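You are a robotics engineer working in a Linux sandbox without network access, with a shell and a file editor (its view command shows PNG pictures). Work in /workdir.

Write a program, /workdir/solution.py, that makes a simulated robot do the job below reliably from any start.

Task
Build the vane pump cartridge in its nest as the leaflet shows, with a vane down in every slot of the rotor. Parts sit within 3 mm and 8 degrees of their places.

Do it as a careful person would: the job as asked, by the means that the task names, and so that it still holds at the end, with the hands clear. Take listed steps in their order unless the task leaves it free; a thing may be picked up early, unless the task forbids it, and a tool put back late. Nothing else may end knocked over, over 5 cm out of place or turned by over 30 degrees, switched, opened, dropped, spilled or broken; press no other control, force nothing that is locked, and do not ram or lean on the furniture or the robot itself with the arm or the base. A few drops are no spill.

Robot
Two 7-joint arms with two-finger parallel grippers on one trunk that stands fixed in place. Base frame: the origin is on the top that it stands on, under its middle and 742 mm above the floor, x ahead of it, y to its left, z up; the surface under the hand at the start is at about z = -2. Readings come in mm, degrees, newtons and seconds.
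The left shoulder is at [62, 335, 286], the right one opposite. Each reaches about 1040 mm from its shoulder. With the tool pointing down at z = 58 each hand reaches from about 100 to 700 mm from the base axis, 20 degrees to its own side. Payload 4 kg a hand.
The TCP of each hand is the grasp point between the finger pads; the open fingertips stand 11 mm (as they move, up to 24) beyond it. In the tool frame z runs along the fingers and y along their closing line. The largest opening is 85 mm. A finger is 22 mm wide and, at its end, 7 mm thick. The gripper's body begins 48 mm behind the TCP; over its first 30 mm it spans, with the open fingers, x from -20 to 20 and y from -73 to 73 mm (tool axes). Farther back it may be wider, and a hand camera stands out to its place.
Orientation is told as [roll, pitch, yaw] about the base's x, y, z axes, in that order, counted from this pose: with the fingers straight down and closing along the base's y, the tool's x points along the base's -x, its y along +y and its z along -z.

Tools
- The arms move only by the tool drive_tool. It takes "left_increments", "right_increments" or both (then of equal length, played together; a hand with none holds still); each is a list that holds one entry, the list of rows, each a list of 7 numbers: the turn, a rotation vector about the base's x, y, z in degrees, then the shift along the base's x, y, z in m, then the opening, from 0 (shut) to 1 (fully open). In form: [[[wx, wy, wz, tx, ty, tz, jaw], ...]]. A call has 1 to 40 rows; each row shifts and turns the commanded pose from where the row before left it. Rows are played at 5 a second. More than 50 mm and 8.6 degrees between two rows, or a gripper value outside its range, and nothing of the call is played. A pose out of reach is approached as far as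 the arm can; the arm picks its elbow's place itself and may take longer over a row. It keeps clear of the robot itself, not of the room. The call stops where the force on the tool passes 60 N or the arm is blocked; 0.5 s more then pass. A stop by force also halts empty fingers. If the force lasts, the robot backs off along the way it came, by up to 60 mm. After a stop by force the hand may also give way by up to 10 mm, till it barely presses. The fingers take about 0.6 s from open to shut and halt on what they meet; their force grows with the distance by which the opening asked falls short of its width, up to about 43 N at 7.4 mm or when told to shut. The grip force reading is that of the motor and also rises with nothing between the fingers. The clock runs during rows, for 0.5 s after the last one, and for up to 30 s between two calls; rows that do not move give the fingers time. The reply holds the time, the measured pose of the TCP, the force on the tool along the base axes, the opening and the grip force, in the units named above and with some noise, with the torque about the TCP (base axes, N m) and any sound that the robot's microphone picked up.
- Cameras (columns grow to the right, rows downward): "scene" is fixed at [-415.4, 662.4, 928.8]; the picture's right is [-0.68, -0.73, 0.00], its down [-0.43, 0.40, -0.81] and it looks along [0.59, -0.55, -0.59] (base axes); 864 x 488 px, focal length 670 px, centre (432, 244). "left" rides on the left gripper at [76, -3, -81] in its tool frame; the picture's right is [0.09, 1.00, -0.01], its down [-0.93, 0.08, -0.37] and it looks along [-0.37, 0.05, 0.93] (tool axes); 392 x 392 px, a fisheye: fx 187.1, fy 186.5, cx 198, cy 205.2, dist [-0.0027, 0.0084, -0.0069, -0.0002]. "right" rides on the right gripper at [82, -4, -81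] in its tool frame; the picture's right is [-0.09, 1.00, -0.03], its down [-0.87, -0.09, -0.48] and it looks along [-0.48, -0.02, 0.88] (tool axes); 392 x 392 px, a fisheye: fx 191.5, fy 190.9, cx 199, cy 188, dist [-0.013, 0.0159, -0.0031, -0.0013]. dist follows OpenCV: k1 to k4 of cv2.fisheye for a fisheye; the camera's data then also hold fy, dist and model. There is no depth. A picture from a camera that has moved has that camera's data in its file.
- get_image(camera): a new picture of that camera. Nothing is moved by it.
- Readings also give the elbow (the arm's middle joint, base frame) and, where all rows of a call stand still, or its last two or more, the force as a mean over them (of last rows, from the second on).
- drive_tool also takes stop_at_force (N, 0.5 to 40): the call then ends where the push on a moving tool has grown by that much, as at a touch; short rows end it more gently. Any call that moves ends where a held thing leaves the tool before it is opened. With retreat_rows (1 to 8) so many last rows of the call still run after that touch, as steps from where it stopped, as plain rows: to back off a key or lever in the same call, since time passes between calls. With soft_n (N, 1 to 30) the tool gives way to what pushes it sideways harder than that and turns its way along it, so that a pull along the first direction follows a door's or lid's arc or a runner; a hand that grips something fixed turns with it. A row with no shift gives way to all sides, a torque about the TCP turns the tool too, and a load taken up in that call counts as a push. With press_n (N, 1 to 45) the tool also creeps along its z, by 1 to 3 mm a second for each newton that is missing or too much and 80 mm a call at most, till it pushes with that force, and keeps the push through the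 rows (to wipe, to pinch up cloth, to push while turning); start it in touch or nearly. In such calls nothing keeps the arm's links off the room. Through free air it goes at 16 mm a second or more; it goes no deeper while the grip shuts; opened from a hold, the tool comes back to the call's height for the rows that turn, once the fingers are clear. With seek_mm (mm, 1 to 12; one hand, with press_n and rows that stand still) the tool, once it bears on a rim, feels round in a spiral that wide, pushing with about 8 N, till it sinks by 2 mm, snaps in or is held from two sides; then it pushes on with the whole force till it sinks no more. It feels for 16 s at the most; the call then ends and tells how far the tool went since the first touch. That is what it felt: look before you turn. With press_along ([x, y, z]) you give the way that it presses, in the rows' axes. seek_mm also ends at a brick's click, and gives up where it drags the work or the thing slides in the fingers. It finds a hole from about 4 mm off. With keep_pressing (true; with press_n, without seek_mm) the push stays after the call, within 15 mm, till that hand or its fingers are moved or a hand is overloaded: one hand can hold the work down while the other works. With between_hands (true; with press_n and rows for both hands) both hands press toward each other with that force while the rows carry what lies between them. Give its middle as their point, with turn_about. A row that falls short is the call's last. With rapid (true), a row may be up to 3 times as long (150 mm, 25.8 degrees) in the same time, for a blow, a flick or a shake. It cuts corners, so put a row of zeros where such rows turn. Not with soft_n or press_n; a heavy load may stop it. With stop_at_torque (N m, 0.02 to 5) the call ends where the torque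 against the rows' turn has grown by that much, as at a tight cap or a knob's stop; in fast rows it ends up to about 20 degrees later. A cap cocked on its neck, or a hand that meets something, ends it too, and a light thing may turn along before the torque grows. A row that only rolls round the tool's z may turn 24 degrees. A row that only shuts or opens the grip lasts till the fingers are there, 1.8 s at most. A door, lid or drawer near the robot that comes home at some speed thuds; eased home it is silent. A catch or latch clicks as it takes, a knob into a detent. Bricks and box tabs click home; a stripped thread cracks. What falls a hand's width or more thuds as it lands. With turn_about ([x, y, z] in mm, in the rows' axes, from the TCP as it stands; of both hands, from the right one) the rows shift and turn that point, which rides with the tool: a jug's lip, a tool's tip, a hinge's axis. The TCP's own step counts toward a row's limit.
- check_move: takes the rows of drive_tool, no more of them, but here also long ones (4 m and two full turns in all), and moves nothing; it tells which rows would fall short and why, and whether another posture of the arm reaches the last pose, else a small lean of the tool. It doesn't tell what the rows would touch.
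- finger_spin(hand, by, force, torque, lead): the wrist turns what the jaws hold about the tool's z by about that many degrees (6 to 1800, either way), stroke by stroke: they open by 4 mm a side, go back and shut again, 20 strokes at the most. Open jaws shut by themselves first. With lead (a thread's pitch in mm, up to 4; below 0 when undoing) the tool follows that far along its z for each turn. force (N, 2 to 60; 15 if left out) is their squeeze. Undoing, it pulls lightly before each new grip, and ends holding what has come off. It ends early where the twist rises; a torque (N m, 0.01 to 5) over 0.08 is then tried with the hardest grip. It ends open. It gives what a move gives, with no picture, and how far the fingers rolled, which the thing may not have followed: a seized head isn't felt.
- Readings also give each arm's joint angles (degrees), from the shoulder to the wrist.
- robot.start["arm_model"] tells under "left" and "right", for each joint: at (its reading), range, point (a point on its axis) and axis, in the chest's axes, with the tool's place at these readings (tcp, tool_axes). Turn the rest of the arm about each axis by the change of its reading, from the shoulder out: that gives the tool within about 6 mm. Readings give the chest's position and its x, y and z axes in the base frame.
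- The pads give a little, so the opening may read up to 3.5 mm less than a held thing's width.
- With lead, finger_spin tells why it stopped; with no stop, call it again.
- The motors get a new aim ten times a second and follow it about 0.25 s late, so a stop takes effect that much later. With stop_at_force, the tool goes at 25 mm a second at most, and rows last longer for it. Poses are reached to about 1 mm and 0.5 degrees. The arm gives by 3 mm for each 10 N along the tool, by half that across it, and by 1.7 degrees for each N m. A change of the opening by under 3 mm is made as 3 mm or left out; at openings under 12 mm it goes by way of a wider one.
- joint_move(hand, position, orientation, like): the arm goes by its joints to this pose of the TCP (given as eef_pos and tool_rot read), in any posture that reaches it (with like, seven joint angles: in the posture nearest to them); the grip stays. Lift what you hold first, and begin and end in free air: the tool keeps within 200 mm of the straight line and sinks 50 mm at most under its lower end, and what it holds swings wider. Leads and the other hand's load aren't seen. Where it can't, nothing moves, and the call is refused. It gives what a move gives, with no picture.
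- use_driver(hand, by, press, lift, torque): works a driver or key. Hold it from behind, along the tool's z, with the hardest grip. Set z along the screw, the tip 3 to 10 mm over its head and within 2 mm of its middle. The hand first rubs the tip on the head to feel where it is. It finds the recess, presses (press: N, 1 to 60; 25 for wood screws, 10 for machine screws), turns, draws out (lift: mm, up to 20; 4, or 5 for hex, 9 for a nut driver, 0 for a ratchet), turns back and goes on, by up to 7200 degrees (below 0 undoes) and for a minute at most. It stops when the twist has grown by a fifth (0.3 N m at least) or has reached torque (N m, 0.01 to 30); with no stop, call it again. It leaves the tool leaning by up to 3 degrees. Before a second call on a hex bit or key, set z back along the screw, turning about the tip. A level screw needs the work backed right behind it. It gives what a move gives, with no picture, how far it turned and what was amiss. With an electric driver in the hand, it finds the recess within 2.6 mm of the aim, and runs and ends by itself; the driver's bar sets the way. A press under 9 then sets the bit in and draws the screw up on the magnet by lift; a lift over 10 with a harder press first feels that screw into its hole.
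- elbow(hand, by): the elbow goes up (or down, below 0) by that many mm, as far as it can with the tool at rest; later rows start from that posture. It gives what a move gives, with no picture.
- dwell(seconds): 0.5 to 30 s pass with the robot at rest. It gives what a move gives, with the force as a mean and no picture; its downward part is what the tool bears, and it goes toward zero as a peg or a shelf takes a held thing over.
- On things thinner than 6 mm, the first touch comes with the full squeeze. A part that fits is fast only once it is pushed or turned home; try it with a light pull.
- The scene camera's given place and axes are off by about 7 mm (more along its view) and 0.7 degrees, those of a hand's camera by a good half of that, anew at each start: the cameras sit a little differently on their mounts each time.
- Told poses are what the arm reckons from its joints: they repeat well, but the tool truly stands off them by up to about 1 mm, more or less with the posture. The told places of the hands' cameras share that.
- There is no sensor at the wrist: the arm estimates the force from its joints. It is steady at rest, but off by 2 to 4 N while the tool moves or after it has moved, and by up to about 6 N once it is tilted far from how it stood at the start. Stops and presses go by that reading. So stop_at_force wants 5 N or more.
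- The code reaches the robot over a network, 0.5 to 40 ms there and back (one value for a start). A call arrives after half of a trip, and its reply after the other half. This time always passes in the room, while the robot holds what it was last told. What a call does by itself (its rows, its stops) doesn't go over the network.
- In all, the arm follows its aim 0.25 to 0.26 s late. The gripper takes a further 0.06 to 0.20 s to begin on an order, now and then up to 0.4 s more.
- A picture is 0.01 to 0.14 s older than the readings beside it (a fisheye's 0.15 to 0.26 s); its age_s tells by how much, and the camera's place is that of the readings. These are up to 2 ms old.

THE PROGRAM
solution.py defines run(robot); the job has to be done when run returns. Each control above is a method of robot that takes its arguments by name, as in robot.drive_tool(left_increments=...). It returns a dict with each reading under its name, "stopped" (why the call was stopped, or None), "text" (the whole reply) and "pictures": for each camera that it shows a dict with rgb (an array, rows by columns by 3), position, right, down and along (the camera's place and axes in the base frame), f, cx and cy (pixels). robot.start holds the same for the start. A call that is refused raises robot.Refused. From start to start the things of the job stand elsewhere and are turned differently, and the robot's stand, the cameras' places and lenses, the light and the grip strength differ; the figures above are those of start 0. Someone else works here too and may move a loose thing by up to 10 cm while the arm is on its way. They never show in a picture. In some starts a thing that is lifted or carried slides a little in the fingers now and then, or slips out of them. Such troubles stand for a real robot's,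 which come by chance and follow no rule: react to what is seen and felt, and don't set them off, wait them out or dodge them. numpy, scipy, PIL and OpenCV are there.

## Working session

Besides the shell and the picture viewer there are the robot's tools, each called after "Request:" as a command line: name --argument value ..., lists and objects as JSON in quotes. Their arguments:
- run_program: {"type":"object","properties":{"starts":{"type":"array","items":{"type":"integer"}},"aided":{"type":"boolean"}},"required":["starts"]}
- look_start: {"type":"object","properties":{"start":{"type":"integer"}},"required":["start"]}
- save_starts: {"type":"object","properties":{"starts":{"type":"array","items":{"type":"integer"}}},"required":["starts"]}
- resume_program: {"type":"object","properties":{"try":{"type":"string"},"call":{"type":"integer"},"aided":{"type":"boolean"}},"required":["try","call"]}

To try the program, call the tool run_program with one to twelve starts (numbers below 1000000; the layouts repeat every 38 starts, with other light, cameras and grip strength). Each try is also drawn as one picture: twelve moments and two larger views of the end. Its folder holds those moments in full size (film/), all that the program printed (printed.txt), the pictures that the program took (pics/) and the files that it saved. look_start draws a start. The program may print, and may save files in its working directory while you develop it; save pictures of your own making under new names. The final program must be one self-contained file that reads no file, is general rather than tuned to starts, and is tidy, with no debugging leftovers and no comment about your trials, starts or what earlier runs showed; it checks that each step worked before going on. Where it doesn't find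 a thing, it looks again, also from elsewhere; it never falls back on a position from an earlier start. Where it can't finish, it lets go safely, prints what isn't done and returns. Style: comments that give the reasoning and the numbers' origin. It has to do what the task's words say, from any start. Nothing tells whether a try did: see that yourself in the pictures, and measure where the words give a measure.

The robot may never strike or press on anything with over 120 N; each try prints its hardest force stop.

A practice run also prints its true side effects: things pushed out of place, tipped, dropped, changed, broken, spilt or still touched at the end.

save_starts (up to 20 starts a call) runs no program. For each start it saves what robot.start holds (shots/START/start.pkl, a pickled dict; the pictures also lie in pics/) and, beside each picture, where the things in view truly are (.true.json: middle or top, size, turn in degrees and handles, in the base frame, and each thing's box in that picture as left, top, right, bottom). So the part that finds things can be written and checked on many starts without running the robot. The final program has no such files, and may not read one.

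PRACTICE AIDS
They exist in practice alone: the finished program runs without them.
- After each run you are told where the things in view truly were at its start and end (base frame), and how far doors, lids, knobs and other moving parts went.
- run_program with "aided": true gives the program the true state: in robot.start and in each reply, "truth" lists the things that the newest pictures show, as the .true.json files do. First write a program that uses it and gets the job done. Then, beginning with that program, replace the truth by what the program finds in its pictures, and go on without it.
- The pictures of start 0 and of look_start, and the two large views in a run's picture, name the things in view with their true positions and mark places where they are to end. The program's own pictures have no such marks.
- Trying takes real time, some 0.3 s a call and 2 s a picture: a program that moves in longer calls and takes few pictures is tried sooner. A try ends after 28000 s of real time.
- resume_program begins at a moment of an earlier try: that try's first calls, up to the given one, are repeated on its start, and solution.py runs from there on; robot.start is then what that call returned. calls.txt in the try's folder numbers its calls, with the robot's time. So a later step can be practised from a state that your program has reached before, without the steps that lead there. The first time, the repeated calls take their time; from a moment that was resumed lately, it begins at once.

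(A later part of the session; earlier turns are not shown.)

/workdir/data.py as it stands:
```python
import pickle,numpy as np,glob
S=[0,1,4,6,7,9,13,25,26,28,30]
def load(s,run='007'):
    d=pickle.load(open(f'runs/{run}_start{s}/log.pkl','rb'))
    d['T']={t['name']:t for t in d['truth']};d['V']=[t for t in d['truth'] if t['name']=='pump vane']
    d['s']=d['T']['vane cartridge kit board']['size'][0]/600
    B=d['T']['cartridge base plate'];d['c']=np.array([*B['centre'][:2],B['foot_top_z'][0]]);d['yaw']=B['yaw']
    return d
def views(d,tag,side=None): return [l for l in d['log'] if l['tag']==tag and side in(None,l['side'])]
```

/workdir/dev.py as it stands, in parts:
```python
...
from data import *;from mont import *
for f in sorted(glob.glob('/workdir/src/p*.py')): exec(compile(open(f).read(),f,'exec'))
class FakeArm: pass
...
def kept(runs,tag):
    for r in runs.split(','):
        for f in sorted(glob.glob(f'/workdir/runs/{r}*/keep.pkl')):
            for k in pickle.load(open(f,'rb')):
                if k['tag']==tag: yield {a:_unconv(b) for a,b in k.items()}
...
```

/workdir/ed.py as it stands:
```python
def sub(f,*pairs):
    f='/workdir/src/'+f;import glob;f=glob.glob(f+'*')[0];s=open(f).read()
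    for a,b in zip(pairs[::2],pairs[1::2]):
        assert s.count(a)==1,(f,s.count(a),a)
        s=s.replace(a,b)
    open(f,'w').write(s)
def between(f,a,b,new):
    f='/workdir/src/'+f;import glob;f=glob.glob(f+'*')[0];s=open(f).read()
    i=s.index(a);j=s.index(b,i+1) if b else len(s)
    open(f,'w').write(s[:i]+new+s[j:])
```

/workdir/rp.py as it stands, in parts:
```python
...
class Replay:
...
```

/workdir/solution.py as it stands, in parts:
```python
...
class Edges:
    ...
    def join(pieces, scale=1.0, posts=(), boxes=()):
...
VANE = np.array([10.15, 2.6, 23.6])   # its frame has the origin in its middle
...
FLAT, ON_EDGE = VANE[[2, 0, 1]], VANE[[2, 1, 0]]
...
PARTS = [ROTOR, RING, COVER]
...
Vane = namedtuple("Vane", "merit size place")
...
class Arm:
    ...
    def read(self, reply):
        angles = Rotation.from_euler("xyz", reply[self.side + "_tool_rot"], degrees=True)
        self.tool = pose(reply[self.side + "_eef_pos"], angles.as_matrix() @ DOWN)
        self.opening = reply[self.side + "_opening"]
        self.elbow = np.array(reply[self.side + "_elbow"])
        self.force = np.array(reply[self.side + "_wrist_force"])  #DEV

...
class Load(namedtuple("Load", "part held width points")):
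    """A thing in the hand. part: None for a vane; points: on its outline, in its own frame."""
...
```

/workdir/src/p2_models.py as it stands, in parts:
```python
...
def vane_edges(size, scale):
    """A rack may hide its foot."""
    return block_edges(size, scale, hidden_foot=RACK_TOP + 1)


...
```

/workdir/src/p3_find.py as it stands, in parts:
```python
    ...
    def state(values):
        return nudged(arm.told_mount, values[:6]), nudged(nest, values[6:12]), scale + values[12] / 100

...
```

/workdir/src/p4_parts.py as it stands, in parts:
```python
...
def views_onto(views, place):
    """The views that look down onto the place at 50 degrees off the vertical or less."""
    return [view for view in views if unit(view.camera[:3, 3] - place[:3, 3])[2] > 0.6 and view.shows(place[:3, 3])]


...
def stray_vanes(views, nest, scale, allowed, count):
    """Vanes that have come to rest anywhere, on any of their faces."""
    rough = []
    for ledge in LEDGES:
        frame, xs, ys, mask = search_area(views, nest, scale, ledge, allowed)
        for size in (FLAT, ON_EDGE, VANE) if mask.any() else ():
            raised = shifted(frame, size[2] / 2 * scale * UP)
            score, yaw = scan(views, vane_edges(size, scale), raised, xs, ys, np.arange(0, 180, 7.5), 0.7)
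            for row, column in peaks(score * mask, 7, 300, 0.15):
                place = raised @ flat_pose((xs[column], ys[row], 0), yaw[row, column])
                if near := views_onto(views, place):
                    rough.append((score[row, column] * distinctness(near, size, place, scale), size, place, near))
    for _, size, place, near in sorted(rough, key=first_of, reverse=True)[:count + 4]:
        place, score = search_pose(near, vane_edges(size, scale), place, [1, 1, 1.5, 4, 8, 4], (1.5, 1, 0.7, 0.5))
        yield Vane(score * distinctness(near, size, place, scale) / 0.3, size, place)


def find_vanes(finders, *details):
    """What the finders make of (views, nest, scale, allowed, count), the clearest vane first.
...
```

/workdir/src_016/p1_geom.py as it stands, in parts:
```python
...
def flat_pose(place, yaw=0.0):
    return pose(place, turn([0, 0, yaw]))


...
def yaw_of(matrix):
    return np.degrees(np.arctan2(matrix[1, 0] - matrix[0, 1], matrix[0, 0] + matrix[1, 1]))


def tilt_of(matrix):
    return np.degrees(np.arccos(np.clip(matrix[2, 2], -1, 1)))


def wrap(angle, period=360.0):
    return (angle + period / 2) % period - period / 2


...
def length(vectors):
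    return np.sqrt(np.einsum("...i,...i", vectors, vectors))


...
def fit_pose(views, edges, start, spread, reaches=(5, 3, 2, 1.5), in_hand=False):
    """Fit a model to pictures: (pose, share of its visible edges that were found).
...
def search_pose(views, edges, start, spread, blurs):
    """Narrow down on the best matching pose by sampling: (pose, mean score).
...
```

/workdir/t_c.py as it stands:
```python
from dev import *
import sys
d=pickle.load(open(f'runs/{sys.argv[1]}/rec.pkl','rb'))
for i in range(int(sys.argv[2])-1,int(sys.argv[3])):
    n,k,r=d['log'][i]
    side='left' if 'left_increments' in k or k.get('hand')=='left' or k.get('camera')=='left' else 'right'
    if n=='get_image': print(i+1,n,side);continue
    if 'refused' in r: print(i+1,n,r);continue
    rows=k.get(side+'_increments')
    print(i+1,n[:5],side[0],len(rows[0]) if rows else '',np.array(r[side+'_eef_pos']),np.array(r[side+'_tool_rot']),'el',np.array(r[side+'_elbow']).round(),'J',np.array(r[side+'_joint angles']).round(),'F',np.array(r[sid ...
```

```bash
cd /workdir && python t_c.py 017_start130 227 237 && python - <<'E'
import pickle
d=pickle.load(open('runs/017_start130/rec.pkl','rb'))
for i in (231,232,233,234,235):
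    n,k,r=d['log'][i]
    print(i+1,n,k,list(r.keys()),list(r.get('pictures',{}).keys()))
    print(r['text'][:900])
print(d['log'][225][2].get('truth'))
E
cat mont.py; sed -n 1,40p e6.py
```

```text
227 drive l 28 [381.2 420.2 359.7] [   0.1   -0.2 -165.3] el [133. 230. 688.] J [-132.  -16.  -94.   92.  -16.   87.   24.] F [-1. -1.  2.] o 85.3 
228 joint l  [380.9 420.4 359.9] [   0.    0. -165.] el [ 79. 343. 706.] J [-22.   3.  -6.  94.   0.  83.   0.] F [ 0. -1.  1.] o 85.3 
229 drive r 34 [240.  131.7  51.9] [ -8.8   0.9 -50.6] el [286. -92. 549.] J [ 48.  52. -32.  86.  23.  57.  44.] F [1. 0. 1.] o 22.4 
230 drive r 5 [237.1 129.8  29.8] [ -8.8   0.9 -50.6] el [289. -84. 539.] J [ 48.  54. -31.  87.  24.  54.  44.] F [1. 1. 0.] o 22.4 
231 drive r 1 [237.3 129.8  30.3] [ -8.8   0.9 -50.6] el [289. -84. 539.] J [ 48.  53. -31.  87.  24.  54.  44.] F [1. 1. 0.] o 22.4 
232 drive r 1 [237.5 129.6  28.5] [ -8.8   0.9 -50.7] el [289. -83. 538.] J [ 48.  54. -31.  87.  24.  54.  44.] F [2. 0. 3.] o 22.4 
233 drive r 1 [237.7 129.8  28.4] [ -8.7   0.8 -50.7] el [289. -83. 538.] J [ 48.  54. -31.  87.  24.  54.  44.] F [ 1. -0.  6.] o 22.4 
234 drive r 1 [237.5 129.6  28.5] [ -8.7   0.8 -50.7] el [288. -83. 539.] J [ 48.  54. -31.  87.  24.  54.  44.] F [ 3. -1.  4.] o 22.4 
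235 drive r 1 [237.4 129.7  28.2] [ -8.7   0.8 -50.2] el [289. -82. 538.] J [ 48.  54. -31.  87.  24.  54.  44.] F [ 2. -0.  4.] o 0.0 
236 drive r 1 [237.3 130.2  29.6] [ -8.5   0.8 -50.2] el [288. -83. 539.] J [ 48.  53. -31.  87.  24.  54.  44.] F [2. 1. 6.] o 22.8 
237 drive r 3 [240.  131.2  51.7] [ -8.7   0.8 -50.2] el [285. -92. 549.] J [ 48.  52. -32.  86.  24.  57.  45.] F [-0.  3. -0.] o 22.8 
232 drive_tool {'right_increments': [[[0.0, 0.0, 0.0, -0.00030000000000001136, -0.00019999999999998863, -0.002, 0.2639936630858362]]]} ['stopped', 'text', 'time', 'left_eef_pos', 'left_tool_rot', 'left_wrist_force', 'left_moment', 'left_opening', 'left_gripper_force', 'left_joint angles', 'left_elbow', 'right_eef_pos', 'right_tool_rot', 'right_wrist_force', 'right_moment', 'right_opening', 'right_gripper_force', 'right_joint angles', 'right_elbow', "right joints allow a turn about the tool's z of", 'chest position', 'chest axes', 'truth', 'pictures'] []
time: 329.1
left_eef_pos: [380.8, 420.5, 360.0]
left_tool_rot: [0.0, 0.0, -164.9]
left_wrist_force: [-0.1, -1.2, 1.5]
left_moment: [0.29, -0.01, -0.08]
left_opening: 85.3
left_gripper_force: 0.1
left_joint angles: [-22.1, 3.1, -6.5, 93.6, 0.4, 83.3, 0.5]
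left_elbow: [77.9, 343.0, 705.9]
right_eef_pos: [237.5, 129.6, 28.5]
right_tool_rot: [-8.8, 0.9, -50.7]
right_wrist_force: [1.5, 0.0, 2.8]
right_moment: [0.04, -0.02, 0.08]
right_opening: 22.4
right_gripper_force: 0.0
right_joint angles: [48.2, 53.6, -31.2, 87.0, 24.3, 54.0, 43.7]
right_elbow: [289.0, -83.0, 537.7]
right joints allow a turn about the tool's z of: [280.0, -160.0]
chest position: [-0.2, -0.0, 285.7]
chest axes: [[1.0, 0.0, 0.0], [0.0, 1.0, 0.0], [0.0, 0.0, 1.0]]
233 drive_tool {'right_increments': [[[0.0, 0.0, 0.0, -0.00019999999999998863, -0.00019999999999998863, -0.0018999999999999985, 0.2639936630858362]]]} ['stopped', 'text', 'time', 'left_eef_pos', 'left_tool_rot', 'left_wrist_force', 'left_moment', 'left_opening', 'left_gripper_force', 'left_joint angles', 'left_elbow', 'right_eef_pos', 'right_tool_rot', 'right_wrist_force', 'right_moment', 'right_opening', 'right_gripper_force', 'right_joint angles', 'right_elbow', "right joints allow a turn about the tool's z of", 'chest position', 'chest axes', 'truth', 'pictures'] []
time: 329.8
left_eef_pos: [380.8, 420.5, 360.0]
left_tool_rot: [0.0, 0.0, -164.9]
left_wrist_force: [0.0, -1.1, 1.5]
left_moment: [0.28, 0.0, -0.09]
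left_opening: 85.3
left_gripper_force: 0.0
left_joint angles: [-22.1, 3.1, -6.5, 93.6, 0.4, 83.3, 0.5]
left_elbow: [77.9, 343.0, 705.9]
right_eef_pos: [237.7, 129.8, 28.4]
right_tool_rot: [-8.7, 0.8, -50.7]
right_wrist_force: [1.4, -0.5, 5.8]
right_moment: [-0.02, -0.05, 0.03]
right_opening: 22.4
right_gripper_force: 0.0
right_joint angles: [48.3, 53.6, -31.1, 87.1, 24.4, 53.9, 43.6]
right_elbow: [289.0, -83.0, 537.7]
right joints allow a turn about the tool's z of: [280.0, -160.0]
chest position: [-0.2, -0.0, 285.7]
chest axes: [[1.0, 0.0, 0.0], [0.0, 1.0, 0.0], [0.0, 0.0, 1.0]]
234 drive_tool {'right_increments': [[[0.0, 0.0, 0.0, 0.0, 0.0, 0.001599999999999998, 0.2639936630858362]]]} ['stopped', 'text', 'time', 'left_eef_pos', 'left_tool_rot', 'left_wrist_force', 'left_moment', 'left_opening', 'left_gripper_force', 'left_joint angles', 'left_elbow', 'right_eef_pos', 'right_tool_rot', 'right_wrist_force', 'right_moment', 'right_opening', 'right_gripper_force', 'right_joint angles', 'right_elbow', "right joints allow a turn about the tool's z of", 'chest position', 'chest axes', 'truth', 'pictures'] []
time: 330.5
left_eef_pos: [380.8, 420.5, 360.0]
left_tool_rot: [0.0, 0.0, -164.9]
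left_wrist_force: [0.1, -1.2, 1.5]
left_moment: [0.29, 0.01, -0.09]
left_opening: 85.3
left_gripper_force: 0.1
left_joint angles: [-22.1, 3.1, -6.5, 93.6, 0.4, 83.3, 0.5]
left_elbow: [77.9, 343.0, 705.9]
right_eef_pos: [237.5, 129.6, 28.5]
right_tool_rot: [-8.7, 0.8, -50.7]
right_wrist_force: [2.6, -0.8, 3.8]
right_moment: [0.06, 0.03, 0.07]
right_opening: 22.4
right_gripper_force: 0.0
right_joint angles: [48.3, 53.5, -31.1, 87.1, 24.4, 54.0, 43.5]
right_elbow: [288.1, -83.1, 538.9]
right joints allow a turn about the tool's z of: [280.0, -160.0]
chest position: [-0.2, -0.0, 285.7]
chest axes: [[1.0, 0.0, 0.0], [0.0, 1.0, 0.0], [0.0, 0.0, 1.0]]
235 drive_tool {'right_increments': [[[0.0, 0.0, 0.0, 0.0, 0.0, 0.0, 0.0]]]} ['stopped', 'text', 'time', 'left_eef_pos', 'left_tool_rot', 'left_wrist_force', 'left_mean force', 'left_moment', 'left_opening', 'left_gripper_force', 'left_joint angles', 'left_elbow', 'right_eef_pos', 'right_tool_rot', 'right_wrist_force', 'right_mean force', 'right_moment', 'right_opening', 'right_gripper_force', 'right_joint angles', 'right_elbow', "right joints allow a turn about the tool's z of", 'chest position', 'chest axes', 'truth', 'pictures'] []
time: 331.9
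left_eef_pos: [380.8, 420.6, 360.0]
left_tool_rot: [0.0, 0.0, -164.9]
left_wrist_force: [0.0, -1.2, 1.5]
left_mean force: [0.05, -1.13, 1.46]
left_moment: [0.29, -0.01, -0.1]
left_opening: 85.3
left_gripper_force: 0.1
left_joint angles: [-22.1, 3.1, -6.5, 93.6, 0.4, 83.3, 0.5]
left_elbow: [77.9, 343.0, 705.9]
right_eef_pos: [237.4, 129.7, 28.2]
right_tool_rot: [-8.7, 0.8, -50.2]
right_wrist_force: [1.8, -0.1, 3.9]
right_mean force: [1.88, -0.33, 3.74]
right_moment: [0.1, 0.1, -0.01]
right_opening: 0.0
right_gripper_force: 49.2
right_joint angles: [48.4, 53.6, -31.2, 87.0, 24.5, 54.0, 43.9]
right_elbow: [289.1, -82.1, 538.0]
right joints allow a turn about the tool's z of: [280.0, -160.0]
chest position: [-0.2, -0.0, 285.7]
chest axes: [[1.0, 0.0, 0.0], [0.0, 1.0, 0.0], [0.0, 0.0, 1.0]]
236 drive_tool {'right_increments': [[[0.0, 0.0, 0.0, 0.0, 0.0, 0.0, 0.2639936630858362]]]} ['stopped', 'text', 'time', 'left_eef_pos', 'left_tool_rot', 'left_wrist_force', 'left_mean force', 'left_moment', 'left_opening', 'left_gripper_force', 'left_joint angles', 'left_elbow', 'right_eef_pos', 'right_tool_rot', 'right_wrist_force', 'right_mean force', 'right_moment', 'right_opening', 'right_gripper_force', 'right_joint angles', 'right_elbow', "right joints allow a turn about the tool's z of", 'chest position', 'chest axes', 'truth', 'pictures'] []
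time: 333.0
left_eef_pos: [380.8, 420.5, 360.0]
left_tool_rot: [0.0, 0.0, -164.9]
left_wrist_force: [0.1, -1.2, 1.5]
left_mean force: [0.05, -1.16, 1.45]
left_moment: [0.3, 0.01, -0.09]
left_opening: 85.3
left_gripper_force: 0.0
left_joint angles: [-22.1, 3.1, -6.5, 93.6, 0.4, 83.3, 0.5]
left_elbow: [77.9, 343.0, 705.9]
right_eef_pos: [237.3, 130.2, 29.6]
right_tool_rot: [-8.5, 0.8, -50.2]
right_wrist_force: [1.6, 1.2, 5.6]
right_mean force: [1.62, 0.72, 5.45]
right_moment: [-0.05, 0.08, 0.0]
right_opening: 22.8
right_gripper_force: 0.1
right_joint angles: [48.4, 53.4, -31.2, 87.1, 24.5, 54.0, 43.8]
right_elbow: [288.2, -83.1, 538.9]
right joints allow a turn about the tool's z of: [280.0, -160.0]
chest position: [-0.2, -0.0, 285.7]
chest axes: [[1.0, 0.0, 0.0], [0.0, 1.0, 0.0], [0.0, 0.0, 1.0]]
[{'name': 'slotted rotor', 'centre': [275.0, -2.0, 28.0], 'size': [37.0, 37.0, 22.0], 'yaw': -174.0, 'tilt': 0, 'foot_top_z': [17.0, 40.0]}, {'name': 'cam ring', 'centre': [275.0, -2.0, 29.0], 'size': [54.0, 54.0, 22.0], 'yaw': 96.0, 'tilt': 0, 'foot_top_z': [17.0, 40.0]}, {'name': 'pump vane', 'centre': [212.0, -112.0, 13.0], 'size': [10.0, 2.0, 22.0], 'yaw': 3.0, 'tilt': 0, 'foot_top_z': [3.0, 24.0]}, {'name': 'pump vane', 'centre': [279.0, 11.0, 28.0], 'size': [10.0, 2.0, 22.0], 'yaw': -107.0, 'tilt': 0, 'foot_top_z': [17.0, 39.0]}, {'name': 'pump vane', 'centre': [201.0, -200.0, 13.0], 'size': [10.0, 2.0, 22.0], 'yaw': 14.0, 'tilt': 0, 'foot_top_z': [3.0, 24.0]}, {'name': 'pump vane', 'centre': [225.0, -237.0, 13.0], 'size': [10.0, 2.0, 22.0], 'yaw': -172.0, 'tilt': 0, 'foot_top_z': [3.0, 24.0]}, {'name': 'pump vane', 'centre': [286.0, -104.0, 13.0], 'size': [10.0, 2.0, 22.0], 'yaw': -174.0, 'tilt': 0, 'foot_top_z': [3.0, 24.0]}, {'name': 'pump vane', 'centre': [234.0, 129.0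, 4.0], 'size': [10.0, 2.0, 22.0], 'yaw': 39.0, 'tilt': 90, 'foot_top_z': [3.0, 5.0]}, {'name': 'pump vane', 'centre': [278.0, -211.0, 13.0], 'size': [10.0, 2.0, 22.0], 'yaw': 178.0, 'tilt': 0, 'foot_top_z': [3.0, 24.0]}, {'name': 'pump vane', 'centre': [280.0, -243.0, 13.0], 'size': [10.0, 2.0, 22.0], 'yaw': -159.0, 'tilt': 0, 'foot_top_z': [3.0, 24.0]}, {'name': 'top port plate', 'centre': [409.0, -65.0, 3.0], 'size': [54.0, 54.0, 22.0], 'yaw': -94.0, 'tilt': 0, 'foot_top_z': [-9.0, 14.0]}, {'name': 'cartridge base plate', 'centre': [275.0, -2.0, 29.0], 'size': [54.0, 54.0, 52.0], 'yaw': -84.0, 'tilt': 0, 'foot_top_z': [3.0, 55.0]}, {'name': 'vane cartridge kit board', 'centre': [234.0, -6.0, 2.0], 'size': [559.0, 261.0, 20.0], 'yaw': -84.0, 'tilt': 0, 'foot_top_z': [-9.0, 12.0]}, {'name': 'vane cartridge leaflet', 'centre': [574.0, 199.0, 124.0], 'size': [420.0, 193.0, 265.0], 'yaw': -84.0, 'tilt': 0, 'foot_top_z': [-9.0, 257.0]}]
import sys,cv2,numpy as np
def mont(ims,cols,out,scale=1):
    ims=[cv2.resize(i,None,fx=scale,fy=scale,interpolation=cv2.INTER_CUBIC) if scale!=1 else i for i in ims]
    h=max(i.shape[0] for i in ims);w=max(i.shape[1] for i in ims)
    rows=-(-len(ims)//cols);M=np.zeros((rows*h,cols*w,3),np.uint8)
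    for k,i in enumerate(ims):
        if i.ndim==2:i=np.dstack([i]*3)
        M[k//cols*h:k//cols*h+i.shape[0],k%cols*w:k%cols*w+i.shape[1]]=i
    cv2.imwrite(out,M[...,::-1])

# ---- dev: drop vanes on purpose and look at them
def build(bench):
    rng = np.random.default_rng(int(abs(bench.robot.start['left_eef_pos'][0] * 10 + bench.robot.start['pictures']['left']['f'] * 100)))
    get_ready(bench)
    for _, put_in, is_in, what in STEPS[:2]:
        for _ in range(3):
            attempt(bench, put_in, what)
            if attempt(bench, is_in, what): break
    survey_vanes(bench)
    def drop(bench):
        seat = take_vane(bench, [int(k) for k in rng.permutation(8)[:3]])
        arm, load, scale = bench.arm, bench.load, bench.scale
        start = arm.aim
        above = shifted(bench.nest @ seat, (SHAFT_TOP + 12 - PLATE_TOP) * scale * UP) @ inverse(load.held)
        low = rng.random() < 0.5
        path = arm.way(above, above[2, 3])
        k = rng.integers(2, len(path) + 1)
        arm.jaw = 0
        path = [arm.aim] + path + [path[-1]] * 3
        leg = path[:k + 3]
        rows = [[*turn_vector(b[:3, :3] @ a[:3, :3].T), *(b[:3, 3] - a[:3, 3]) / 1000, (16 / 85 if i >= k - 1 else 0)] for i, (a, b) in enumerate(zip(leg, leg[1:]))]
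        arm.read(bench.robot.drive_tool(**{arm.side + '_increments': [np.array(rows).tolist()]}))
        arm.aim = arm.tool; arm.jaw = 16; bench.load = None
        p = (arm.tool @ load.held)[:3, 3]
        tool = bench.overhead(p, 70, False)
        views = [bench.look_from(tool)] + [bench.look_from(nudged(tool, (x, y, 0, 0, 0, 0))) for x, y in ((0, 60), (60, 0), (0, -60))]
        keep('wide', views=views, nest=bench.nest, scale=scale, lost=p, start=start)
        truth = [t for n, _, r in _REC.log[-8:] if n == 'get_image' for t in r['truth'] if t['name'] == 'pump vane' and t['tilt'] > 20]
        new = [t for t in truth if all(length(np.subtract(t['centre'], q)) > 3 for q in seen)]
        for t in new:
            if any(length(np.subtract(t['centre'], q)) < 3 for q in seen): continue
            seen.append(t['centre'])
            tool = bench.overhead(np.array(t['centre']) + rng.normal(0, 2, 3), max(35, t['centre'][2] - bench.nest[2, 3] + 30), False)
            views = [bench.look_from(nudged(tool, (x, y, 0, 0, 0, 0))) for x, y in ((0, 55), (0, -55), (40, 0), (0, 0))]
            keep('close', views=views, nest=bench.nest, scale=scale, true=t)
            note('DROPPED', t['centre'], t['yaw'], t['tilt'], apply(inverse(bench.nest), t['centre']) / scale)
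    seen = []
    for _ in range(len(bench.vanes)):
        n = len(bench.vanes)
```

```bash
cd /workdir && for s in 116 118 131 133 139; do echo == $s; grep -B6 "did not close" runs/017_start$s/notes.txt | grep "grip\|picked\|vane s" | cut -c1-150; done
```

```text
== 116
[161] vane stray [(2.61, 2, [228.4, -98.8, 11.0, 5.9, -6.9, -92.0]), (0.62, 2, [218.5, -98.0, 12.5, -9.5, 6.0, -93.3])]
[161] grip right room 5.29 open 35.42 lean 0.0 [ 3.44  0.   22.8 ]
[171] picked 0.0 22.42 [-0.12 -0.83 -1.66] [-0.7 -1.4 10.3]
[191] vane stray [(2.62, 2, [231.8, -89.2, 9.7, 7.9, 9.9, 78.9]), (0.21, 2, [222.6, -88.6, 11.4, -12.7, 27.0, -92.1])]
[191] grip right room 5.29 open 22.63 lean 0.0 [-16.69   0.    23.05]
[196] picked 0.0 9.63 [-0.46 -0.71 -3.85] [ 1.4 -0.8 -2.2]
[216] vane stray [(2.59, 2, [228.7, -89.1, 9.9, -9.8, 6.2, -92.6]), (0.33, 2, [219.0, -92.0, 11.0, 11.3, 26.7, -87.5])]
[216] grip right room 5.29 open 35.39 lean 0.0 [-3.44 -0.   22.8 ]
[222] picked 0.0 22.39 [-0.69 -0.26 -3.6 ] [-0.5  1.4  2.9]
[294] vane stray [(2.65, 2, [228.1, -90.2, 10.7, 8.3, -7.4, -93.8]), (0.38, 2, [218.3, -92.0, 12.1, -13.0, -12.1, -88.2])]
[294] grip right room 5.29 open 35.42 lean 0.0 [ 3.44  0.   22.8 ]
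[303] picked 0.0 22.42 [-0.65  0.28 -2.52] [-0.5  1.9  8.7]
[549] vane stray [(2.6, 2, [194.8, 61.5, 10.2, -6.3, 4.1, -97.2]), (0.19, 2, [185.4, 62.3, 11.0, -4.6, 3.7, -95.8])]
[549] grip right room 5.55 open 22.63 lean 0.0 [ 0.    0.   23.05]
[556] picked 0.0 9.63 [ 0.28 -1.05 -2.28] [0.2 1.1 2.2]
[576] vane stray [(2.72, 2, [186.8, 62.2, 9.6, -10.3, -5.4, 77.6]), (0.15, 2, [177.4, 64.6, 10.1, 3.6, 0.7, 76.8])]
[576] grip left room 5.29 open 35.39 lean 0.0 [-10.31  -0.    22.8 ]
[585] picked 0.0 22.39 [-1.42 -0.52 -1.44] [-3.7  0.1  5.9]
[605] vane stray [(2.7, 2, [186.5, 25.8, 10.1, -5.3, -5.0, 77.4]), (0.22, 2, [176.8, 27.4, 10.6, 3.8, 3.2, 78.9])]
[605] grip left room 5.55 open 22.64 lean 0.0 [16.71  0.   23.05]
[612] picked 0.0 9.64 [ 0.65 -0.15 -2.25] [-4.3  0.   2.4]
[632] vane stray [(2.72, 2, [189.3, 25.1, 10.1, -4.0, -4.8, 70.9]), (0.23, 2, [180.2, 27.3, 8.9, -14.0, -0.8, 73.6])]
[632] grip left room 5.55 open 22.64 lean 0.0 [16.71  0.   23.05]
[639] picked 0.0 9.64 [ 0.1  -0.15 -2.28] [-2.5 -1.1  3.4]
[659] vane stray [(2.73, 2, [194.0, 22.6, 10.3, -3.7, -3.5, 62.5]), (0.22, 2, [185.5, 26.9, 9.8, -4.4, -6.4, 63.4])]
[659] grip left room 5.55 open 22.64 lean 0.0 [16.71  0.   23.05]
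[666] picked 0.0 9.64 [ 0.15  0.2  -2.05] [-1.4 -0.8  3.9]
[686] vane stray [(2.73, 2, [199.4, 19.4, 10.0, -8.2, -3.9, 54.5])]
[686] grip left room 5.55 open 22.64 lean 0.0 [16.71  0.   23.05]
[692] picked 0.0 9.64 [-0.14 -0.33 -2.68] [-1.9 -4.  -0.7]
[712] vane stray [(2.73, 2, [203.6, 15.6, 11.0, -7.2, -4.7, 51.9]), (0.24, 2, [195.9, 21.0, 10.0, -14.3, -0.7, 54.7])]
[712] grip left room 5.55 open 22.64 lean 0.0 [16.71  0.   23.05]
[719] picked 0.0 9.64 [-0.37 -0.08 -1.48] [-2.1 -1.8 -2.3]
== 118
[192] grip right room 5.52 open 24 lean 0.0 [ 3.5  0.  29.1]
[200] vane stand [(1.28, 23, [158.5, -53.4, 21.3, 9.3, -13.5, -88.5]), (1.23, 23, [158.5, -42.8, 21.2, 12.8, -10.2, -89.0])]
[200] grip right room 5.52 open 24 lean 0.0 [ 3.5  0.  29.1]
[203] picked 0.0 2.64 [-0.29 -0.03  0.39] [0.2 1.2 0.4]
[215] grip right room 5.52 open 24 lean 0.0 [ 3.5  0.  29.1]
[221] vane stand [(1.23, 23, [158.9, -29.5, 22.7, 6.2, -5.4, -88.5])]
[221] grip right room 5.52 open 24 lean 0.0 [ 3.5  0.  29.1]
[224] picked 0.0 2.64 [0.08 0.   0.09] [-0.3  0.5  0.8]
== 131
[183] vane stray [(1.89, 2, [668.1, 121.6, 18.8, 4.0, 11.4, 176.8]), (0.2, 2, [678.1, 120.4, 16.3, 5.0, 4.9, -175.1])]
[183] grip left room 5.2 open 34.93 lean 0.0 [-10.21   0.    22.85]
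[190] picked 3.5 21.93 [ 2.57  0.52 -7.41] [-2.2  2.1 11.6]
[262] vane stray [(2.51, 2, [637.7, 157.7, 11.9, -4.2, -10.2, 117.1]), (0.24, 2, [629.8, 153.1, 11.3, -6.8, -6.8, 117.7])]
[262] grip left room 5.12 open 22.43 lean 0.0 [16.46  0.   23.07]
[268] picked 0.0 9.43 [-0.1  -0.   -2.51] [ 1.   0.4 -1. ]
[288] vane stray [(2.21, 2, [652.8, 120.3, 11.8, -3.6, -15.0, -175.1]), (0.19, 2, [653.9, 111.2, 13.5, -1.0, -22.7, -171.6])]
[288] grip left room 5.55 open 22.43 lean 0.0 [10.98  0.   23.07]
[294] picked 0.0 9.43 [-0.44  0.42 -3.07] [-1.3  1.2  0.8]
[314] vane stray [(2.43, 2, [641.2, 158.6, 11.7, -5.0, -11.1, 109.7]), (0.19, 2, [632.3, 155.7, 12.9, 4.0, 12.2, 109.1])]
[314] grip left room 5.3 open 34.93 lean 0.0 [ 3.4   0.   22.85]
[320] picked 0.0 21.93 [ 0.28  0.32 -3.33] [ 0.7 -0.7  2.3]
[358] vane stray [(2.37, 2, [615.7, 236.5, 11.8, 0.3, -3.0, 107.9]), (0.22, 2, [624.4, 239.2, 12.2, -0.2, -2.8, 108.9])]
[358] grip left room 5.55 open 22.43 lean 0.0 [ 0.    0.   23.07]
[365] picked 0.0 9.43 [ 0.33  0.12 -2.64] [ 1.5 -1.1  2.9]
[385] vane stray [(2.41, 2, [625.0, 240.1, 12.0, -4.4, -10.1, 105.4]), (0.22, 2, [616.3, 237.5, 11.8, 4.1, -9.4, 104.5])]
[385] grip left room 5.44 open 22.43 lean 0.0 [ 0.    0.   23.07]
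[391] picked 0.0 9.43 [-0.69 -0.11 -3.22] [ 0.3  1.  -0.5]
[411] vane stray [(2.52, 2, [653.0, 118.9, 11.5, -3.7, -10.3, -175.2]), (0.08, 2, [652.7, 128.4, 13.2, -1.7, 18.8, -174.9])]
[411] grip left room 5.55 open 22.43 lean 0.0 [ 5.49  0.   23.07]
[417] picked 0.0 9.43 [-0.86  0.75 -3.19] [ 1.4 -1.3  0.9]
== 133
[251] grip right room 5.24 open 37.87 lean 0.0 [ 0.    0.   22.53]
[259] picked 31.2 24.87 [-0.55 -1.41  4.77] [-2.7 -0.3  2. ]
[329] vane stray [(1.56, 2, [345.9, -196.8, 21.3, -8.5, -5.6, 83.4]), (0.15, 2, [338.9, -187.9, 18.3, 8.0, -7.2, -8.4])]
[329] grip right room 5.23 open 23.68 lean 0.0 [17.91  0.   22.92]
[338] picked 0.0 10.68 [-0.26 -0.29 -0.43] [ 0.8 -0.9  3.3]
[421] vane stray [(1.6, 2, [351.7, -197.3, 19.7, 1.6, -5.8, -91.1]), (0.12, 2, [340.8, -194.5, 19.4, -7.3, -7.0, -88.3])]
[421] grip right room 5.53 open 23.7 lean 0.0 [17.93  0.   22.92]
[428] picked 0.0 10.7 [-0.26 -0.   -0.65] [0.6 0.5 0.8]
[480] vane stray [(2.72, 2, [207.1, 122.1, 11.0, 12.3, 0.6, -1.3]), (0.13, 2, [206.8, 111.6, 11.2, 3.1, 1.8, -1.5])]
[480] grip right room 5.53 open 23.7 lean 0.0 [-17.93   0.    22.92]
[486] picked 0.0 10.7 [-0.27 -0.38 -3.32] [3.4 0.9 2.3]
[506] vane stray [(2.72, 2, [207.1, 123.7, 11.3, 12.3, 0.6, 0.4]), (0.12, 2, [207.1, 113.7, 10.7, 9.7, 0.1, 0.5])]
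[506] grip right room 5.53 open 23.7 lean 0.0 [-17.93   0.    22.92]
[512] picked 0.0 10.7 [-0.45 -0.69 -3.45] [0.6 1.1 0.9]
[532] vane stray [(2.72, 2, [207.2, 126.3, 11.2, 14.1, 1.0, 0.8]), (0.1, 2, [207.5, 115.6, 12.3, -6.0, -1.3, 1.5])]
[532] grip right room 5.53 open 23.7 lean 0.0 [-11.96   0.    22.92]
[538] picked 0.0 10.7 [-0.21 -1.04 -3.77] [ 1.9 -0.5  2.5]
[558] vane stray [(2.72, 2, [207.1, 127.7, 11.4, 12.2, 0.9, 1.8]), (0.12, 2, [207.3, 117.2, 11.4, 1.1, 2.0, 1.4])]
[558] grip right room 5.53 open 23.7 lean 0.0 [-11.96   0.    22.92]
[564] picked 0.0 10.7 [ 0.18 -0.1  -3.3 ] [ 2.9 -0.3  1.5]
[584] vane stray [(2.72, 2, [207.0, 129.6, 11.4, 11.0, 1.7, 2.6]), (0.16, 2, [207.6, 119.3, 10.7, 7.2, -1.1, 4.0])]
[584] grip right room 5.53 open 23.7 lean 0.0 [-11.96   0.    22.92]
[590] picked 0.0 10.7 [-0.48 -0.27 -3.5 ] [ 2.3 -0.1  1.7]
== 139
[154] vane stray [(2.73, 2, [268.1, -27.7, 4.4, -3.5, -1.2, 74.4]), (0.26, 2, [258.5, -25.3, 5.7, 9.5, 12.4, 74.1])]
[154] grip right room 5.54 open 22.85 lean 0.0 [ 0.    0.   23.02]
[162] picked 0.0 9.85 [-0.83  0.5   0.25] [1.  1.1 0.1]
[182] vane stray [(2.72, 2, [244.2, -23.2, 4.1, 0.2, 1.4, 81.5]), (0.27, 2, [254.0, -24.1, 4.6, -6.2, -4.0, 82.2])]
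[182] grip right room 5.54 open 22.85 lean 0.0 [ 0.    0.   23.02]
[190] picked 0.0 9.85 [-0.19  0.25 -2.2 ] [0.6 1.  3.6]
[210] vane stray [(2.67, 2, [234.4, -20.8, 4.4, -4.3, -1.9, 82.6]), (0.25, 2, [224.8, -19.6, 4.0, -4.8, -4.6, 82.4])]
[210] grip right room 5.54 open 22.85 lean 0.0 [ 0.    0.   23.02]
[218] picked 0.0 9.85 [-0.44  0.32 -1.29] [-1.8  1.9  4.1]
[325] vane stray [(2.8, 2, [282.2, 110.5, 3.7, -8.3, -3.0, 65.9]), (0.17, 2, [273.0, 114.8, 4.5, 9.1, 6.6, 65.6])]
[325] grip right room 5.54 open 22.85 lean 0.0 [ 0.    0.   23.02]
[333] picked 0.0 9.85 [-0.51  0.13 -2.97] [-0.3  1.7 -1.2]
[403] vane stray [(2.8, 2, [408.7, 140.9, 4.3, 3.4, -4.0, -88.3]), (0.16, 2, [398.7, 140.6, 5.7, -8.9, 10.6, -87.5])]
[403] grip left room 5.54 open 22.85 lean 0.0 [ 0.    0.   23.02]
[410] picked 0.0 9.85 [-0.11 -0.17 -2.06] [1.9 0.6 6.3]
```

```bash
cd /workdir && cat t_f4.py extract.py rp.py; ls runs/016*/keep.pkl
```

```text
from dev import *
import time
D=[]
for i,k in enumerate(kept('016',sys.argv[1])):
    if sys.argv[1]=='close': k['lost']=np.array(k['true']['centre'])+(1,2,0)
    R_=120 if sys.argv[1]=='wide' else 60
    t0=time.time();F=find_vanes((stray_vanes,),k['views'],k['nest'],k['scale'],lambda p:length((p-k['lost'])[...,:2])<R_,14);t1=time.time()-t0
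    T=[t for t in k['truth'] if t['name']=='pump vane' and length((t['centre']-k['lost'])[:2])<(R_+3)]
    o=[];hit=set()
    for m,size,P in F:
        d=[length((t['centre']-P[:3,3])*(1,1,.6)) for t in T];ok=bool(d) and min(d)<2.8
        if ok: hit.add(np.argmin(d))
        tag=('T' if ok else 'n' if d and min(d)<13 else 'F')+('f' if size is FLAT else 'e' if size is ON_EDGE else 's')
        D.append((i,tag,m,P,crop(min(k['views'],key=lambda v:length((v.camera-P)[:2,3])),P[:3,3],20,3)))
        o.append('%s%d'%(tag,m*100)+('@%d'%((P-k['nest'])[2,3]/k['scale']-size[2]/2) if not ok else ''))
    print(i,'%.0fs'%t1,'miss',[(apply(inverse(k['nest']),t['centre'])/k['scale']).astype(int).tolist()+[t['tilt']] for j,t in enumerate(T) if j not in hit and (t['tilt']>20 or length((t['centre']-k['nest'][:3,3])[:2])<80)],' '.join([x for x in o if x[0]=='T']+[x for x in o if x[0]!='T'][:3]))
pickle.dump(D,open(f'v/D_{sys.argv[1]}.pkl','wb'))
"""python extract.py 013 : replay each try with its own solution.py, store keep() records in keep.pkl"""
import sys,glob,pickle,numpy as np
from rp import *
def conv(x,log):
    if isinstance(x,list): return [conv(y,log) for y in x]
    if type(x).__name__=='View':
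        return dict(isview=1,rgb=x.rgb.astype(np.uint8),focal=x.focal,centre=x.centre,dist=x.dist,told=x.told,opening=x.opening,told_mount=x.arm.told_mount,mount=x.arm.mount,side=x.arm.side)
    if type(x).__name__=='Part': return x.name
    return x
for f in sorted(x[:-8] for x in glob.glob(f'runs/{sys.argv[1]}*/rec.pkl')):
    g={};exec(compile(open(f+'/solution.py').read(),'sol','exec'),g)
    R=g['_REC']=Replay(f)
    def hook(views,nest,scale,*a,_f=None,g=g,**k):
        if len(views)>4: g['keep']('survey',views=views,nest=nest,scale=scale,alltruth=[t for n,_,r in g['_REC'].log[-2*len(views)-4:] if n=='get_image' for t in r.get('truth',[])])
        return _f(views,nest,scale,*a,**k)
    if sys.argv[1]<'014': g['spot_vanes']=hook
    try: g['_run'](R)
    except BaseException as e: print(f,repr(e))
    out=[]
    for k in g['_KEEP']:
        k={a:conv(b,R.log) for a,b in k.items()}
        k['truth']=next((r.get('truth') for n,_,r in R.all[:k['call']][::-1] if n=='get_image'),None);k['run']=f[5:].replace('_start','/');out.append(k)
    pickle.dump(out,open(f+'/keep.pkl','wb'))
"""replay helpers: run a solution file against a recorded try"""
import pickle,numpy as np,glob,sys
class Diverged(BaseException): pass
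class Replay:
    class Refused(Exception): pass
    def __init__(s,folder,strict=False):
        d=pickle.load(open(folder+'/rec.pkl','rb'));s.start=d['start'];s.all=d['log'];s.log=[];s.strict=strict
    def __getattr__(s,name):
        def call(**kw):
            if len(s.log)>=len(s.all): raise Diverged('end')
            n,k,r=s.all[len(s.log)]
            if n!=name: raise Diverged(f'call {len(s.log)} {n} vs {name}')
            s.log.append((n,k,r))
            if 'refused' in r: raise s.Refused(r['refused'])
            return r
        return call
def pics(folder):
    d=pickle.load(open(folder+'/rec.pkl','rb'))
    return [(i+1,k['camera'],r['pictures'][k['camera']]) for i,(n,k,r) in enumerate(d['log']) if n=='get_image']
runs/016_start100/keep.pkl
runs/016_start114/keep.pkl
runs/016_start117/keep.pkl
runs/016_start120/keep.pkl
runs/016_start123/keep.pkl
runs/016_start93/keep.pkl
```

```bash
cd /workdir && cat > t_f5.py <<'E'
from dev import *
for i,k in enumerate(kept('016','close')):
    t=k['true'];c=np.array(t['centre'])
    F=find_vanes((stray_vanes,),k['views'],k['nest'],k['scale'],lambda p:length((p-c)[...,:2])<14,2)
    if not F: print(i,'none');continue
    m,size,P=F[0];near=views_onto(k['views'],P);e=vane_edges(size,k['scale'])
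    L=flat_pose(P[:3,3],yaw_of(P))
    Pl,sl=search_pose(near,e,L,[1,1,1.5,0,0,4],(1.5,1,.7,.5))
    Pf,sf=search_pose(near,e,L,[1,1,1.5,10,10,4],(1.5,1,.7,.5,.5))
    Pg,sg=fit_pose(near,e,Pl,[1,1,1.5,0,0,4],(1.5,1))
    z=(Pl[2,3]-k['nest'][2,3])/k['scale']-size[2]/2
    zt=(t['foot_top_z'][1]-t['foot_top_z'][0])
    print(i,int(size[2]),'m%.2f'%m,'tilt',t['tilt'],'h',zt,'level %.2f free %.2f'%(sl,sf),'tilt %.0f'%tilt_of(Pf),'z %.1f'%z,Pl[:3,3]-c,Pg[:3,3]-c,'%.2f'%sg,'dyaw %.1f'%wrap(yaw_of(Pl)-t['yaw'],90))
E
python t_f5.py
```

```text
0 10 m1.08 tilt 90 h 10.0 level 0.63 free 0.66 tilt 41 z 39.8 [-0.02  0.33 -0.85] [-0.12  0.24 -0.5 ] 0.73 dyaw -42.0
1 2 m2.66 tilt 90 h 3.0 level 0.81 free 0.81 tilt 7 z -0.1 [-0.32 -0.07 -0.48] [-0.19  0.04 -0.46] 0.84 dyaw 0.0
2 2 m2.67 tilt 90 h 3.0 level 0.82 free 0.82 tilt 6 z 0.3 [-0.02 -0.31 -0.05] [ 0.16 -0.26  0.31] 0.80 dyaw -0.1
3 2 m2.44 tilt 90 h 3.0 level 0.79 free 0.80 tilt 8 z 0.2 [ 0.04  0.9  -0.2 ] [ 0.02  0.9  -0.26] 0.88 dyaw -0.6
4 2 m2.56 tilt 90 h 3.0 level 0.79 free 0.80 tilt 10 z 0.6 [ 0.41 -0.25  0.22] [ 0.52 -0.1  -0.35] 0.88 dyaw 0.2
5 2 m2.42 tilt 90 h 3.0 level 0.74 free 0.77 tilt 15 z 39.7 [0.43 0.54 0.69] [0.32 0.42 0.6 ] 0.87 dyaw 0.2
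6 2 m2.56 tilt 90 h 3.0 level 0.80 free 0.81 tilt 14 z 0.3 [ 0.14 -0.21  0.83] [ 0.26 -0.11 -0.03] 0.84 dyaw 0.5
7 2 m2.12 tilt 90 h 3.0 level 0.78 free 0.79 tilt 9 z 0.4 [-0.57 -0.18  0.95] [-0.52  0.    0.44] 0.79 dyaw -0.5
8 2 m1.15 tilt 90 h 3.0 level 0.53 free 0.55 tilt 29 z 7.2 [-0.94 -0.56 -0.19] [-0.93 -0.24 -0.17] 0.86 dyaw -0.4
9 2 m1.40 tilt 90 h 3.0 level 0.52 free 0.57 tilt 28 z 7.3 [-0.04 -0.59 -0.1 ] [-0.21 -0.43  0.01] 0.79 dyaw -0.2
10 2 m2.77 tilt 90 h 3.0 level 0.83 free 0.83 tilt 9 z -0.3 [-0.45 -0.19  0.2 ] [-0.48 -0.21 -0.13] 0.90 dyaw 0.4
11 2 m2.81 tilt 90 h 3.0 level 0.84 free 0.85 tilt 6 z 0.1 [0.14 0.01 0.56] [ 0.24 -0.03  0.7 ] 0.84 dyaw -0.1
12 2 m2.24 tilt 90 h 2.0 level 0.70 free 0.70 tilt 5 z 40.4 [ 0.47 -0.14  0.47] [ 0.11 -0.08 -0.04] 0.91 dyaw -0.9
13 2 m2.77 tilt 90 h 3.0 level 0.83 free 0.83 tilt 5 z 10.7 [-0.64 -0.03  0.51] [-0.65 -0.01  0.31] 0.94 dyaw 0.0
14 2 m2.52 tilt 90 h 3.0 level 0.75 free 0.76 tilt 9 z 39.9 [ 0.22 -0.14 -0.02] [ 0.13 -0.08  0.09] 0.89 dyaw 0.6
15 2 m1.34 tilt 90 h 3.0 level 0.50 free 0.54 tilt 19 z 41.9 [-0.23 -0.13 -0.02] [-0.28 -0.16  0.57] 0.76 dyaw 0.6
16 2 m2.56 tilt 90 h 2.0 level 0.77 free 0.77 tilt 5 z 39.8 [-0.22  0.12 -0.12] [-0.25  0.41 -0.38] 0.88 dyaw -0.5
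17 2 m2.56 tilt 90 h 3.0 level 0.78 free 0.78 tilt 9 z 39.9 [-0.53  0.12 -0.03] [-0.48  0.13  0.17] 0.98 dyaw -0.2
18 2 m1.34 tilt 90 h 3.0 level 0.49 free 0.51 tilt 14 z 7.9 [-1.28  0.55 -0.25] [-1.27  0.42  0.09] 0.84 dyaw -0.7
19 2 m1.56 tilt 90 h 3.0 level 0.55 free 0.58 tilt 35 z 8.3 [-0.65  0.19  0.07] [-0.69  0.02 -0.08] 0.81 dyaw 2.2
20 2 m0.37 tilt 90 h 11.0 level 0.31 free 0.34 tilt 14 z 4.5 [-2.57  8.95 -6.9 ] [-2.76  8.88 -6.77] 0.59 dyaw 9.1
21 10 m2.63 tilt 90 h 11.0 level 0.79 free 0.79 tilt 24 z -0.2 [1.2  1.   1.07] [1.2  1.06 0.61] 0.87 dyaw 5.4
22 2 m2.38 tilt 90 h 3.0 level 0.68 free 0.72 tilt 15 z 39.3 [1.59 1.41 0.42] [1.6  1.52 0.4 ] 0.79 dyaw -0.7
23 2 m1.97 tilt 90 h 3.0 level 0.78 free 0.78 tilt 0 z -0.4 [0.67 1.41 0.86] [0.72 1.59 0.54] 0.73 dyaw 0.3
24 2 m2.61 tilt 90 h 3.0 level 0.79 free 0.79 tilt 5 z -0.8 [1.07 0.93 0.39] [1.   0.94 0.23] 0.74 dyaw -0.1
25 2 m2.55 tilt 90 h 3.0 level 0.79 free 0.79 tilt 6 z -0.3 [1.38 1.19 0.93] [1.49 1.23 0.62] 0.70 dyaw 0.3
26 2 m2.78 tilt 90 h 3.0 level 0.83 free 0.83 tilt 6 z -0.3 [-0.12 -0.36 -0.15] [-0.13 -0.37 -0.16] 0.91 dyaw -0.0
27 10 m1.75 tilt 90 h 10.0 level 0.70 free 0.71 tilt 28 z 10.0 [-0.34 -0.22  0.28] [-0.28  0.03  0.03] 0.90 dyaw 35.1
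28 2 m2.79 tilt 90 h 3.0 level 0.84 free 0.84 tilt 1 z -0.4 [ 0.18  0.44 -0.19] [ 0.1   0.39 -0.32] 0.95 dyaw -0.0
29 2 m2.12 tilt 89 h 3.0 level 0.65 free 0.67 tilt 13 z 40.5 [ 0.34 -0.36  0.7 ] [ 0.33 -0.29  0.43] 0.76 dyaw -0.8
30 2 m2.49 tilt 90 h 3.0 level 0.76 free 0.76 tilt 10 z -0.4 [ 0.98 -0.22  0.07] [ 0.95 -0.21  0.02] 0.95 dyaw -0.3
31 2 m1.79 tilt 90 h 2.0 level 0.58 free 0.58 tilt 12 z 7.4 [ 0.38 -0.01 -0.71] [ 0.37  0.09 -0.94] 0.78 dyaw 0.2
32 2 m2.50 tilt 90 h 3.0 level 0.77 free 0.77 tilt 8 z -0.2 [0.15 0.32 0.24] [ 0.1   0.33 -0.08] 0.94 dyaw -0.3
33 2 m1.40 tilt 90 h 2.0 level 0.49 free 0.51 tilt 25 z 7.2 [ 0.52  0.14 -0.86] [ 0.65  0.13 -0.35] 0.68 dyaw 3.2
34 2 m2.49 tilt 90 h 3.0 level 0.75 free 0.76 tilt 15 z -0.3 [ 1.04 -0.38  0.11] [ 0.92 -0.45 -0.13] 0.95 dyaw -0.2
35 10 m2.11 tilt 90 h 10.0 level 0.63 free 0.64 tilt 27 z 9.7 [ 0.23  0.37 -0.06] [ 0.26  0.39 -0.2 ] 0.90 dyaw -33.2
36 2 m1.91 tilt 67 h 13.0 level 0.45 free 0.65 tilt 26 z 4.9 [0.26 0.55 0.01] [ 0.47  0.8  -0.09] 0.60 dyaw -6.6
37 2 m2.42 tilt 90 h 3.0 level 0.73 free 0.73 tilt 11 z -0.1 [ 0.9  -0.59  0.34] [ 0.82 -0.61 -0.05] 0.88 dyaw 0.4
```

```bash
cd /workdir && python - <<'E'
from ed import *
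sub('p4','''        place, score = search_pose(near, vane_edges(size, scale), place, [1, 1, 1.5, 4, 8, 4], (1.5, 1, 0.7, 0.5))
''','''        edges, blurs = vane_edges(size, scale), (1.5, 1, 0.7, 0.5, 0.5)
        place, score = search_pose(near, edges, place, [1, 1, 1.5, 0, 0, 4], blurs)
        # Its tilt is hard to see, so it counts as level unless it matches much better leaning.
        leaning = search_pose(near, edges, place, [1, 1, 1.5, 10, 10, 4], blurs)
        if leaning[1] > score + 0.09:
            place, score = leaning
''')
E
cat > e8.py <<'E'
# ---- dev: resume with the state of an earlier try (calibration is replayed from its record)
import os
def _restore(bench, folder):
    d = _pk.load(open(folder + '/state.pkl', 'rb'))
    for arm in bench.arms:
        arm.told_mount, arm.mount, arm.nest, arm.scale = d['arms'][arm.side]
E
sed -n 1,30p runs/017_start130/calls.txt; ls runs/017_start130
```

```text
1 1.3 s drive_tool
2 9.2 s joint_move
3 10.5 s drive_tool
4 17.5 s joint_move
5 23.2 s drive_tool
6 23.2 s get_image
7 25.1 s drive_tool
8 25.1 s get_image
9 27.2 s drive_tool
10 27.2 s get_image
11 29.8 s drive_tool
12 29.8 s get_image
13 32.3 s drive_tool
14 32.3 s get_image
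15 37.6 s drive_tool
16 38.3 s joint_move
17 43.5 s drive_tool
18 43.5 s get_image
19 45.4 s drive_tool
20 45.4 s get_image
21 47.5 s drive_tool
22 47.5 s get_image
23 50.2 s drive_tool
24 50.2 s get_image
25 52.8 s drive_tool
26 52.8 s get_image
27 56.1 s drive_tool
28 56.1 s get_image
29 60.0 s drive_tool
30 60.0 s get_image
calls.txt
film
film.png
notes.txt
pics
printed.txt
rec.pkl
solution.py
```

```bash
cd /workdir && rm e8.py && cat > rs.py <<'E'
"""python rs.py 017_start130 218 [extra.py ...] : build a solution.py that goes on from that call of that try"""
import sys,glob,pickle,base64,numpy as np
from rp import *
f='runs/'+sys.argv[1];N=int(sys.argv[2])
import os
cache=f'{f}/state{N}.pkl'
if not os.path.exists(cache):
    g={};exec(compile(open(f+'/solution.py').read(),'sol','exec'),g)
    R=g['_REC']=Replay(f);off=g.get('_OFFSET',0);R.all=R.all[:N-off]
    B=[];init=g['Bench'].__init__
    def ini(s,r): B.append(s);init(s,r)
    g['Bench'].__init__=ini
    cur=[0]
    for i,st in enumerate(list(g['STEPS'])):
        def put(b,w,i=i,p=st[1]): cur[0]=i;return p(b,w)
        g['STEPS'][i]=(st[0],put)+st[2:]
    try: g['_run'](R)
    except Diverged as e: print(repr(e))
    b=B[0]
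    S=dict(step=cur[0]+11-len(g['STEPS']),arm=b.arm.side,nest=b.nest,scale=b.scale,lying={p.name:v for p,v in b.lying.items()},vanes=[(v.merit,v.size[2],v.place) for v in b.vanes],
       empty=b.empty,surveys=b.surveys,lost=b.lost,load=b.load and (b.load.part and b.load.part.name,)+tuple(b.load[1:]),
       arms={a.side:dict(told_mount=a.told_mount,mount=a.mount,nest=a.nest,scale=a.scale,aim=a.aim,jaw=a.jaw) for a in b.arms})
    pickle.dump(S,open(cache,'wb'))
S=pickle.load(open(cache,'rb'))
print('step',S['step'],'arm',S['arm'],'lost',S['lost'],'load',bool(S['load']),[(int(v[1]),v[2][:3,3].round().tolist()) for v in S['vanes']])
code=''.join(open(p).read() for p in sorted(glob.glob('src/p*.py')))+f'''
import pickle as _p, base64 as _b
_OFFSET={N}
_S=_p.loads(_b.b64decode({base64.b64encode(pickle.dumps(S))!r}))
STEPS=STEPS[_S['step']:]
def get_ready(bench):
    P={{p.name:p for p in PARTS}}
    bench.arms=[a for a in bench.arms if a.side in _S['arms']]
    for a in bench.arms:
        a.__dict__.update(_S['arms'][a.side])
        if a.side==_S['arm']: bench.arm=a
    for k in 'nest scale empty surveys lost'.split(): setattr(bench,k,_S[k])
    bench.lying={{P[n]:v for n,v in _S['lying'].items()}}
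    bench.vanes=[Vane(m,next(s for s in (VANE,FLAT,ON_EDGE) if s[2]==z),p) for m,z,p in _S['vanes']]
    if _S['load']: bench.load=Load(P.get(_S['load'][0]),*_S['load'][1:])
    return True
'''+''.join(open(p).read() for p in sys.argv[3:])+open('rec.py').read()
open('solution.py','w').write(code)
import runpy;runpy.run_path('solution.py')
E
time python rs.py 017_start130 218
```

```text
Setback: the cam ring is no longer where it was.
Setback: TEST DROP.
Setback: the left arm was stopped: stopped in row 11 (left hand): the held thing left the tool; the commanded pose is now the measured one.
Diverged('end')
step 3 arm left lost None load False [(2, [234.0, 128.0, 4.0]), (23, [286.0, -105.0, 15.0]), (23, [201.0, -200.0, 14.0]), (23, [280.0, -243.0, 14.0]), (23, [212.0, -112.0, 15.0]), (23, [277.0, -211.0, 13.0]), (23, [225.0, -236.0, 14.0])]
real	0m26.945s
user	0m34.053s
sys	0m0.339s
```

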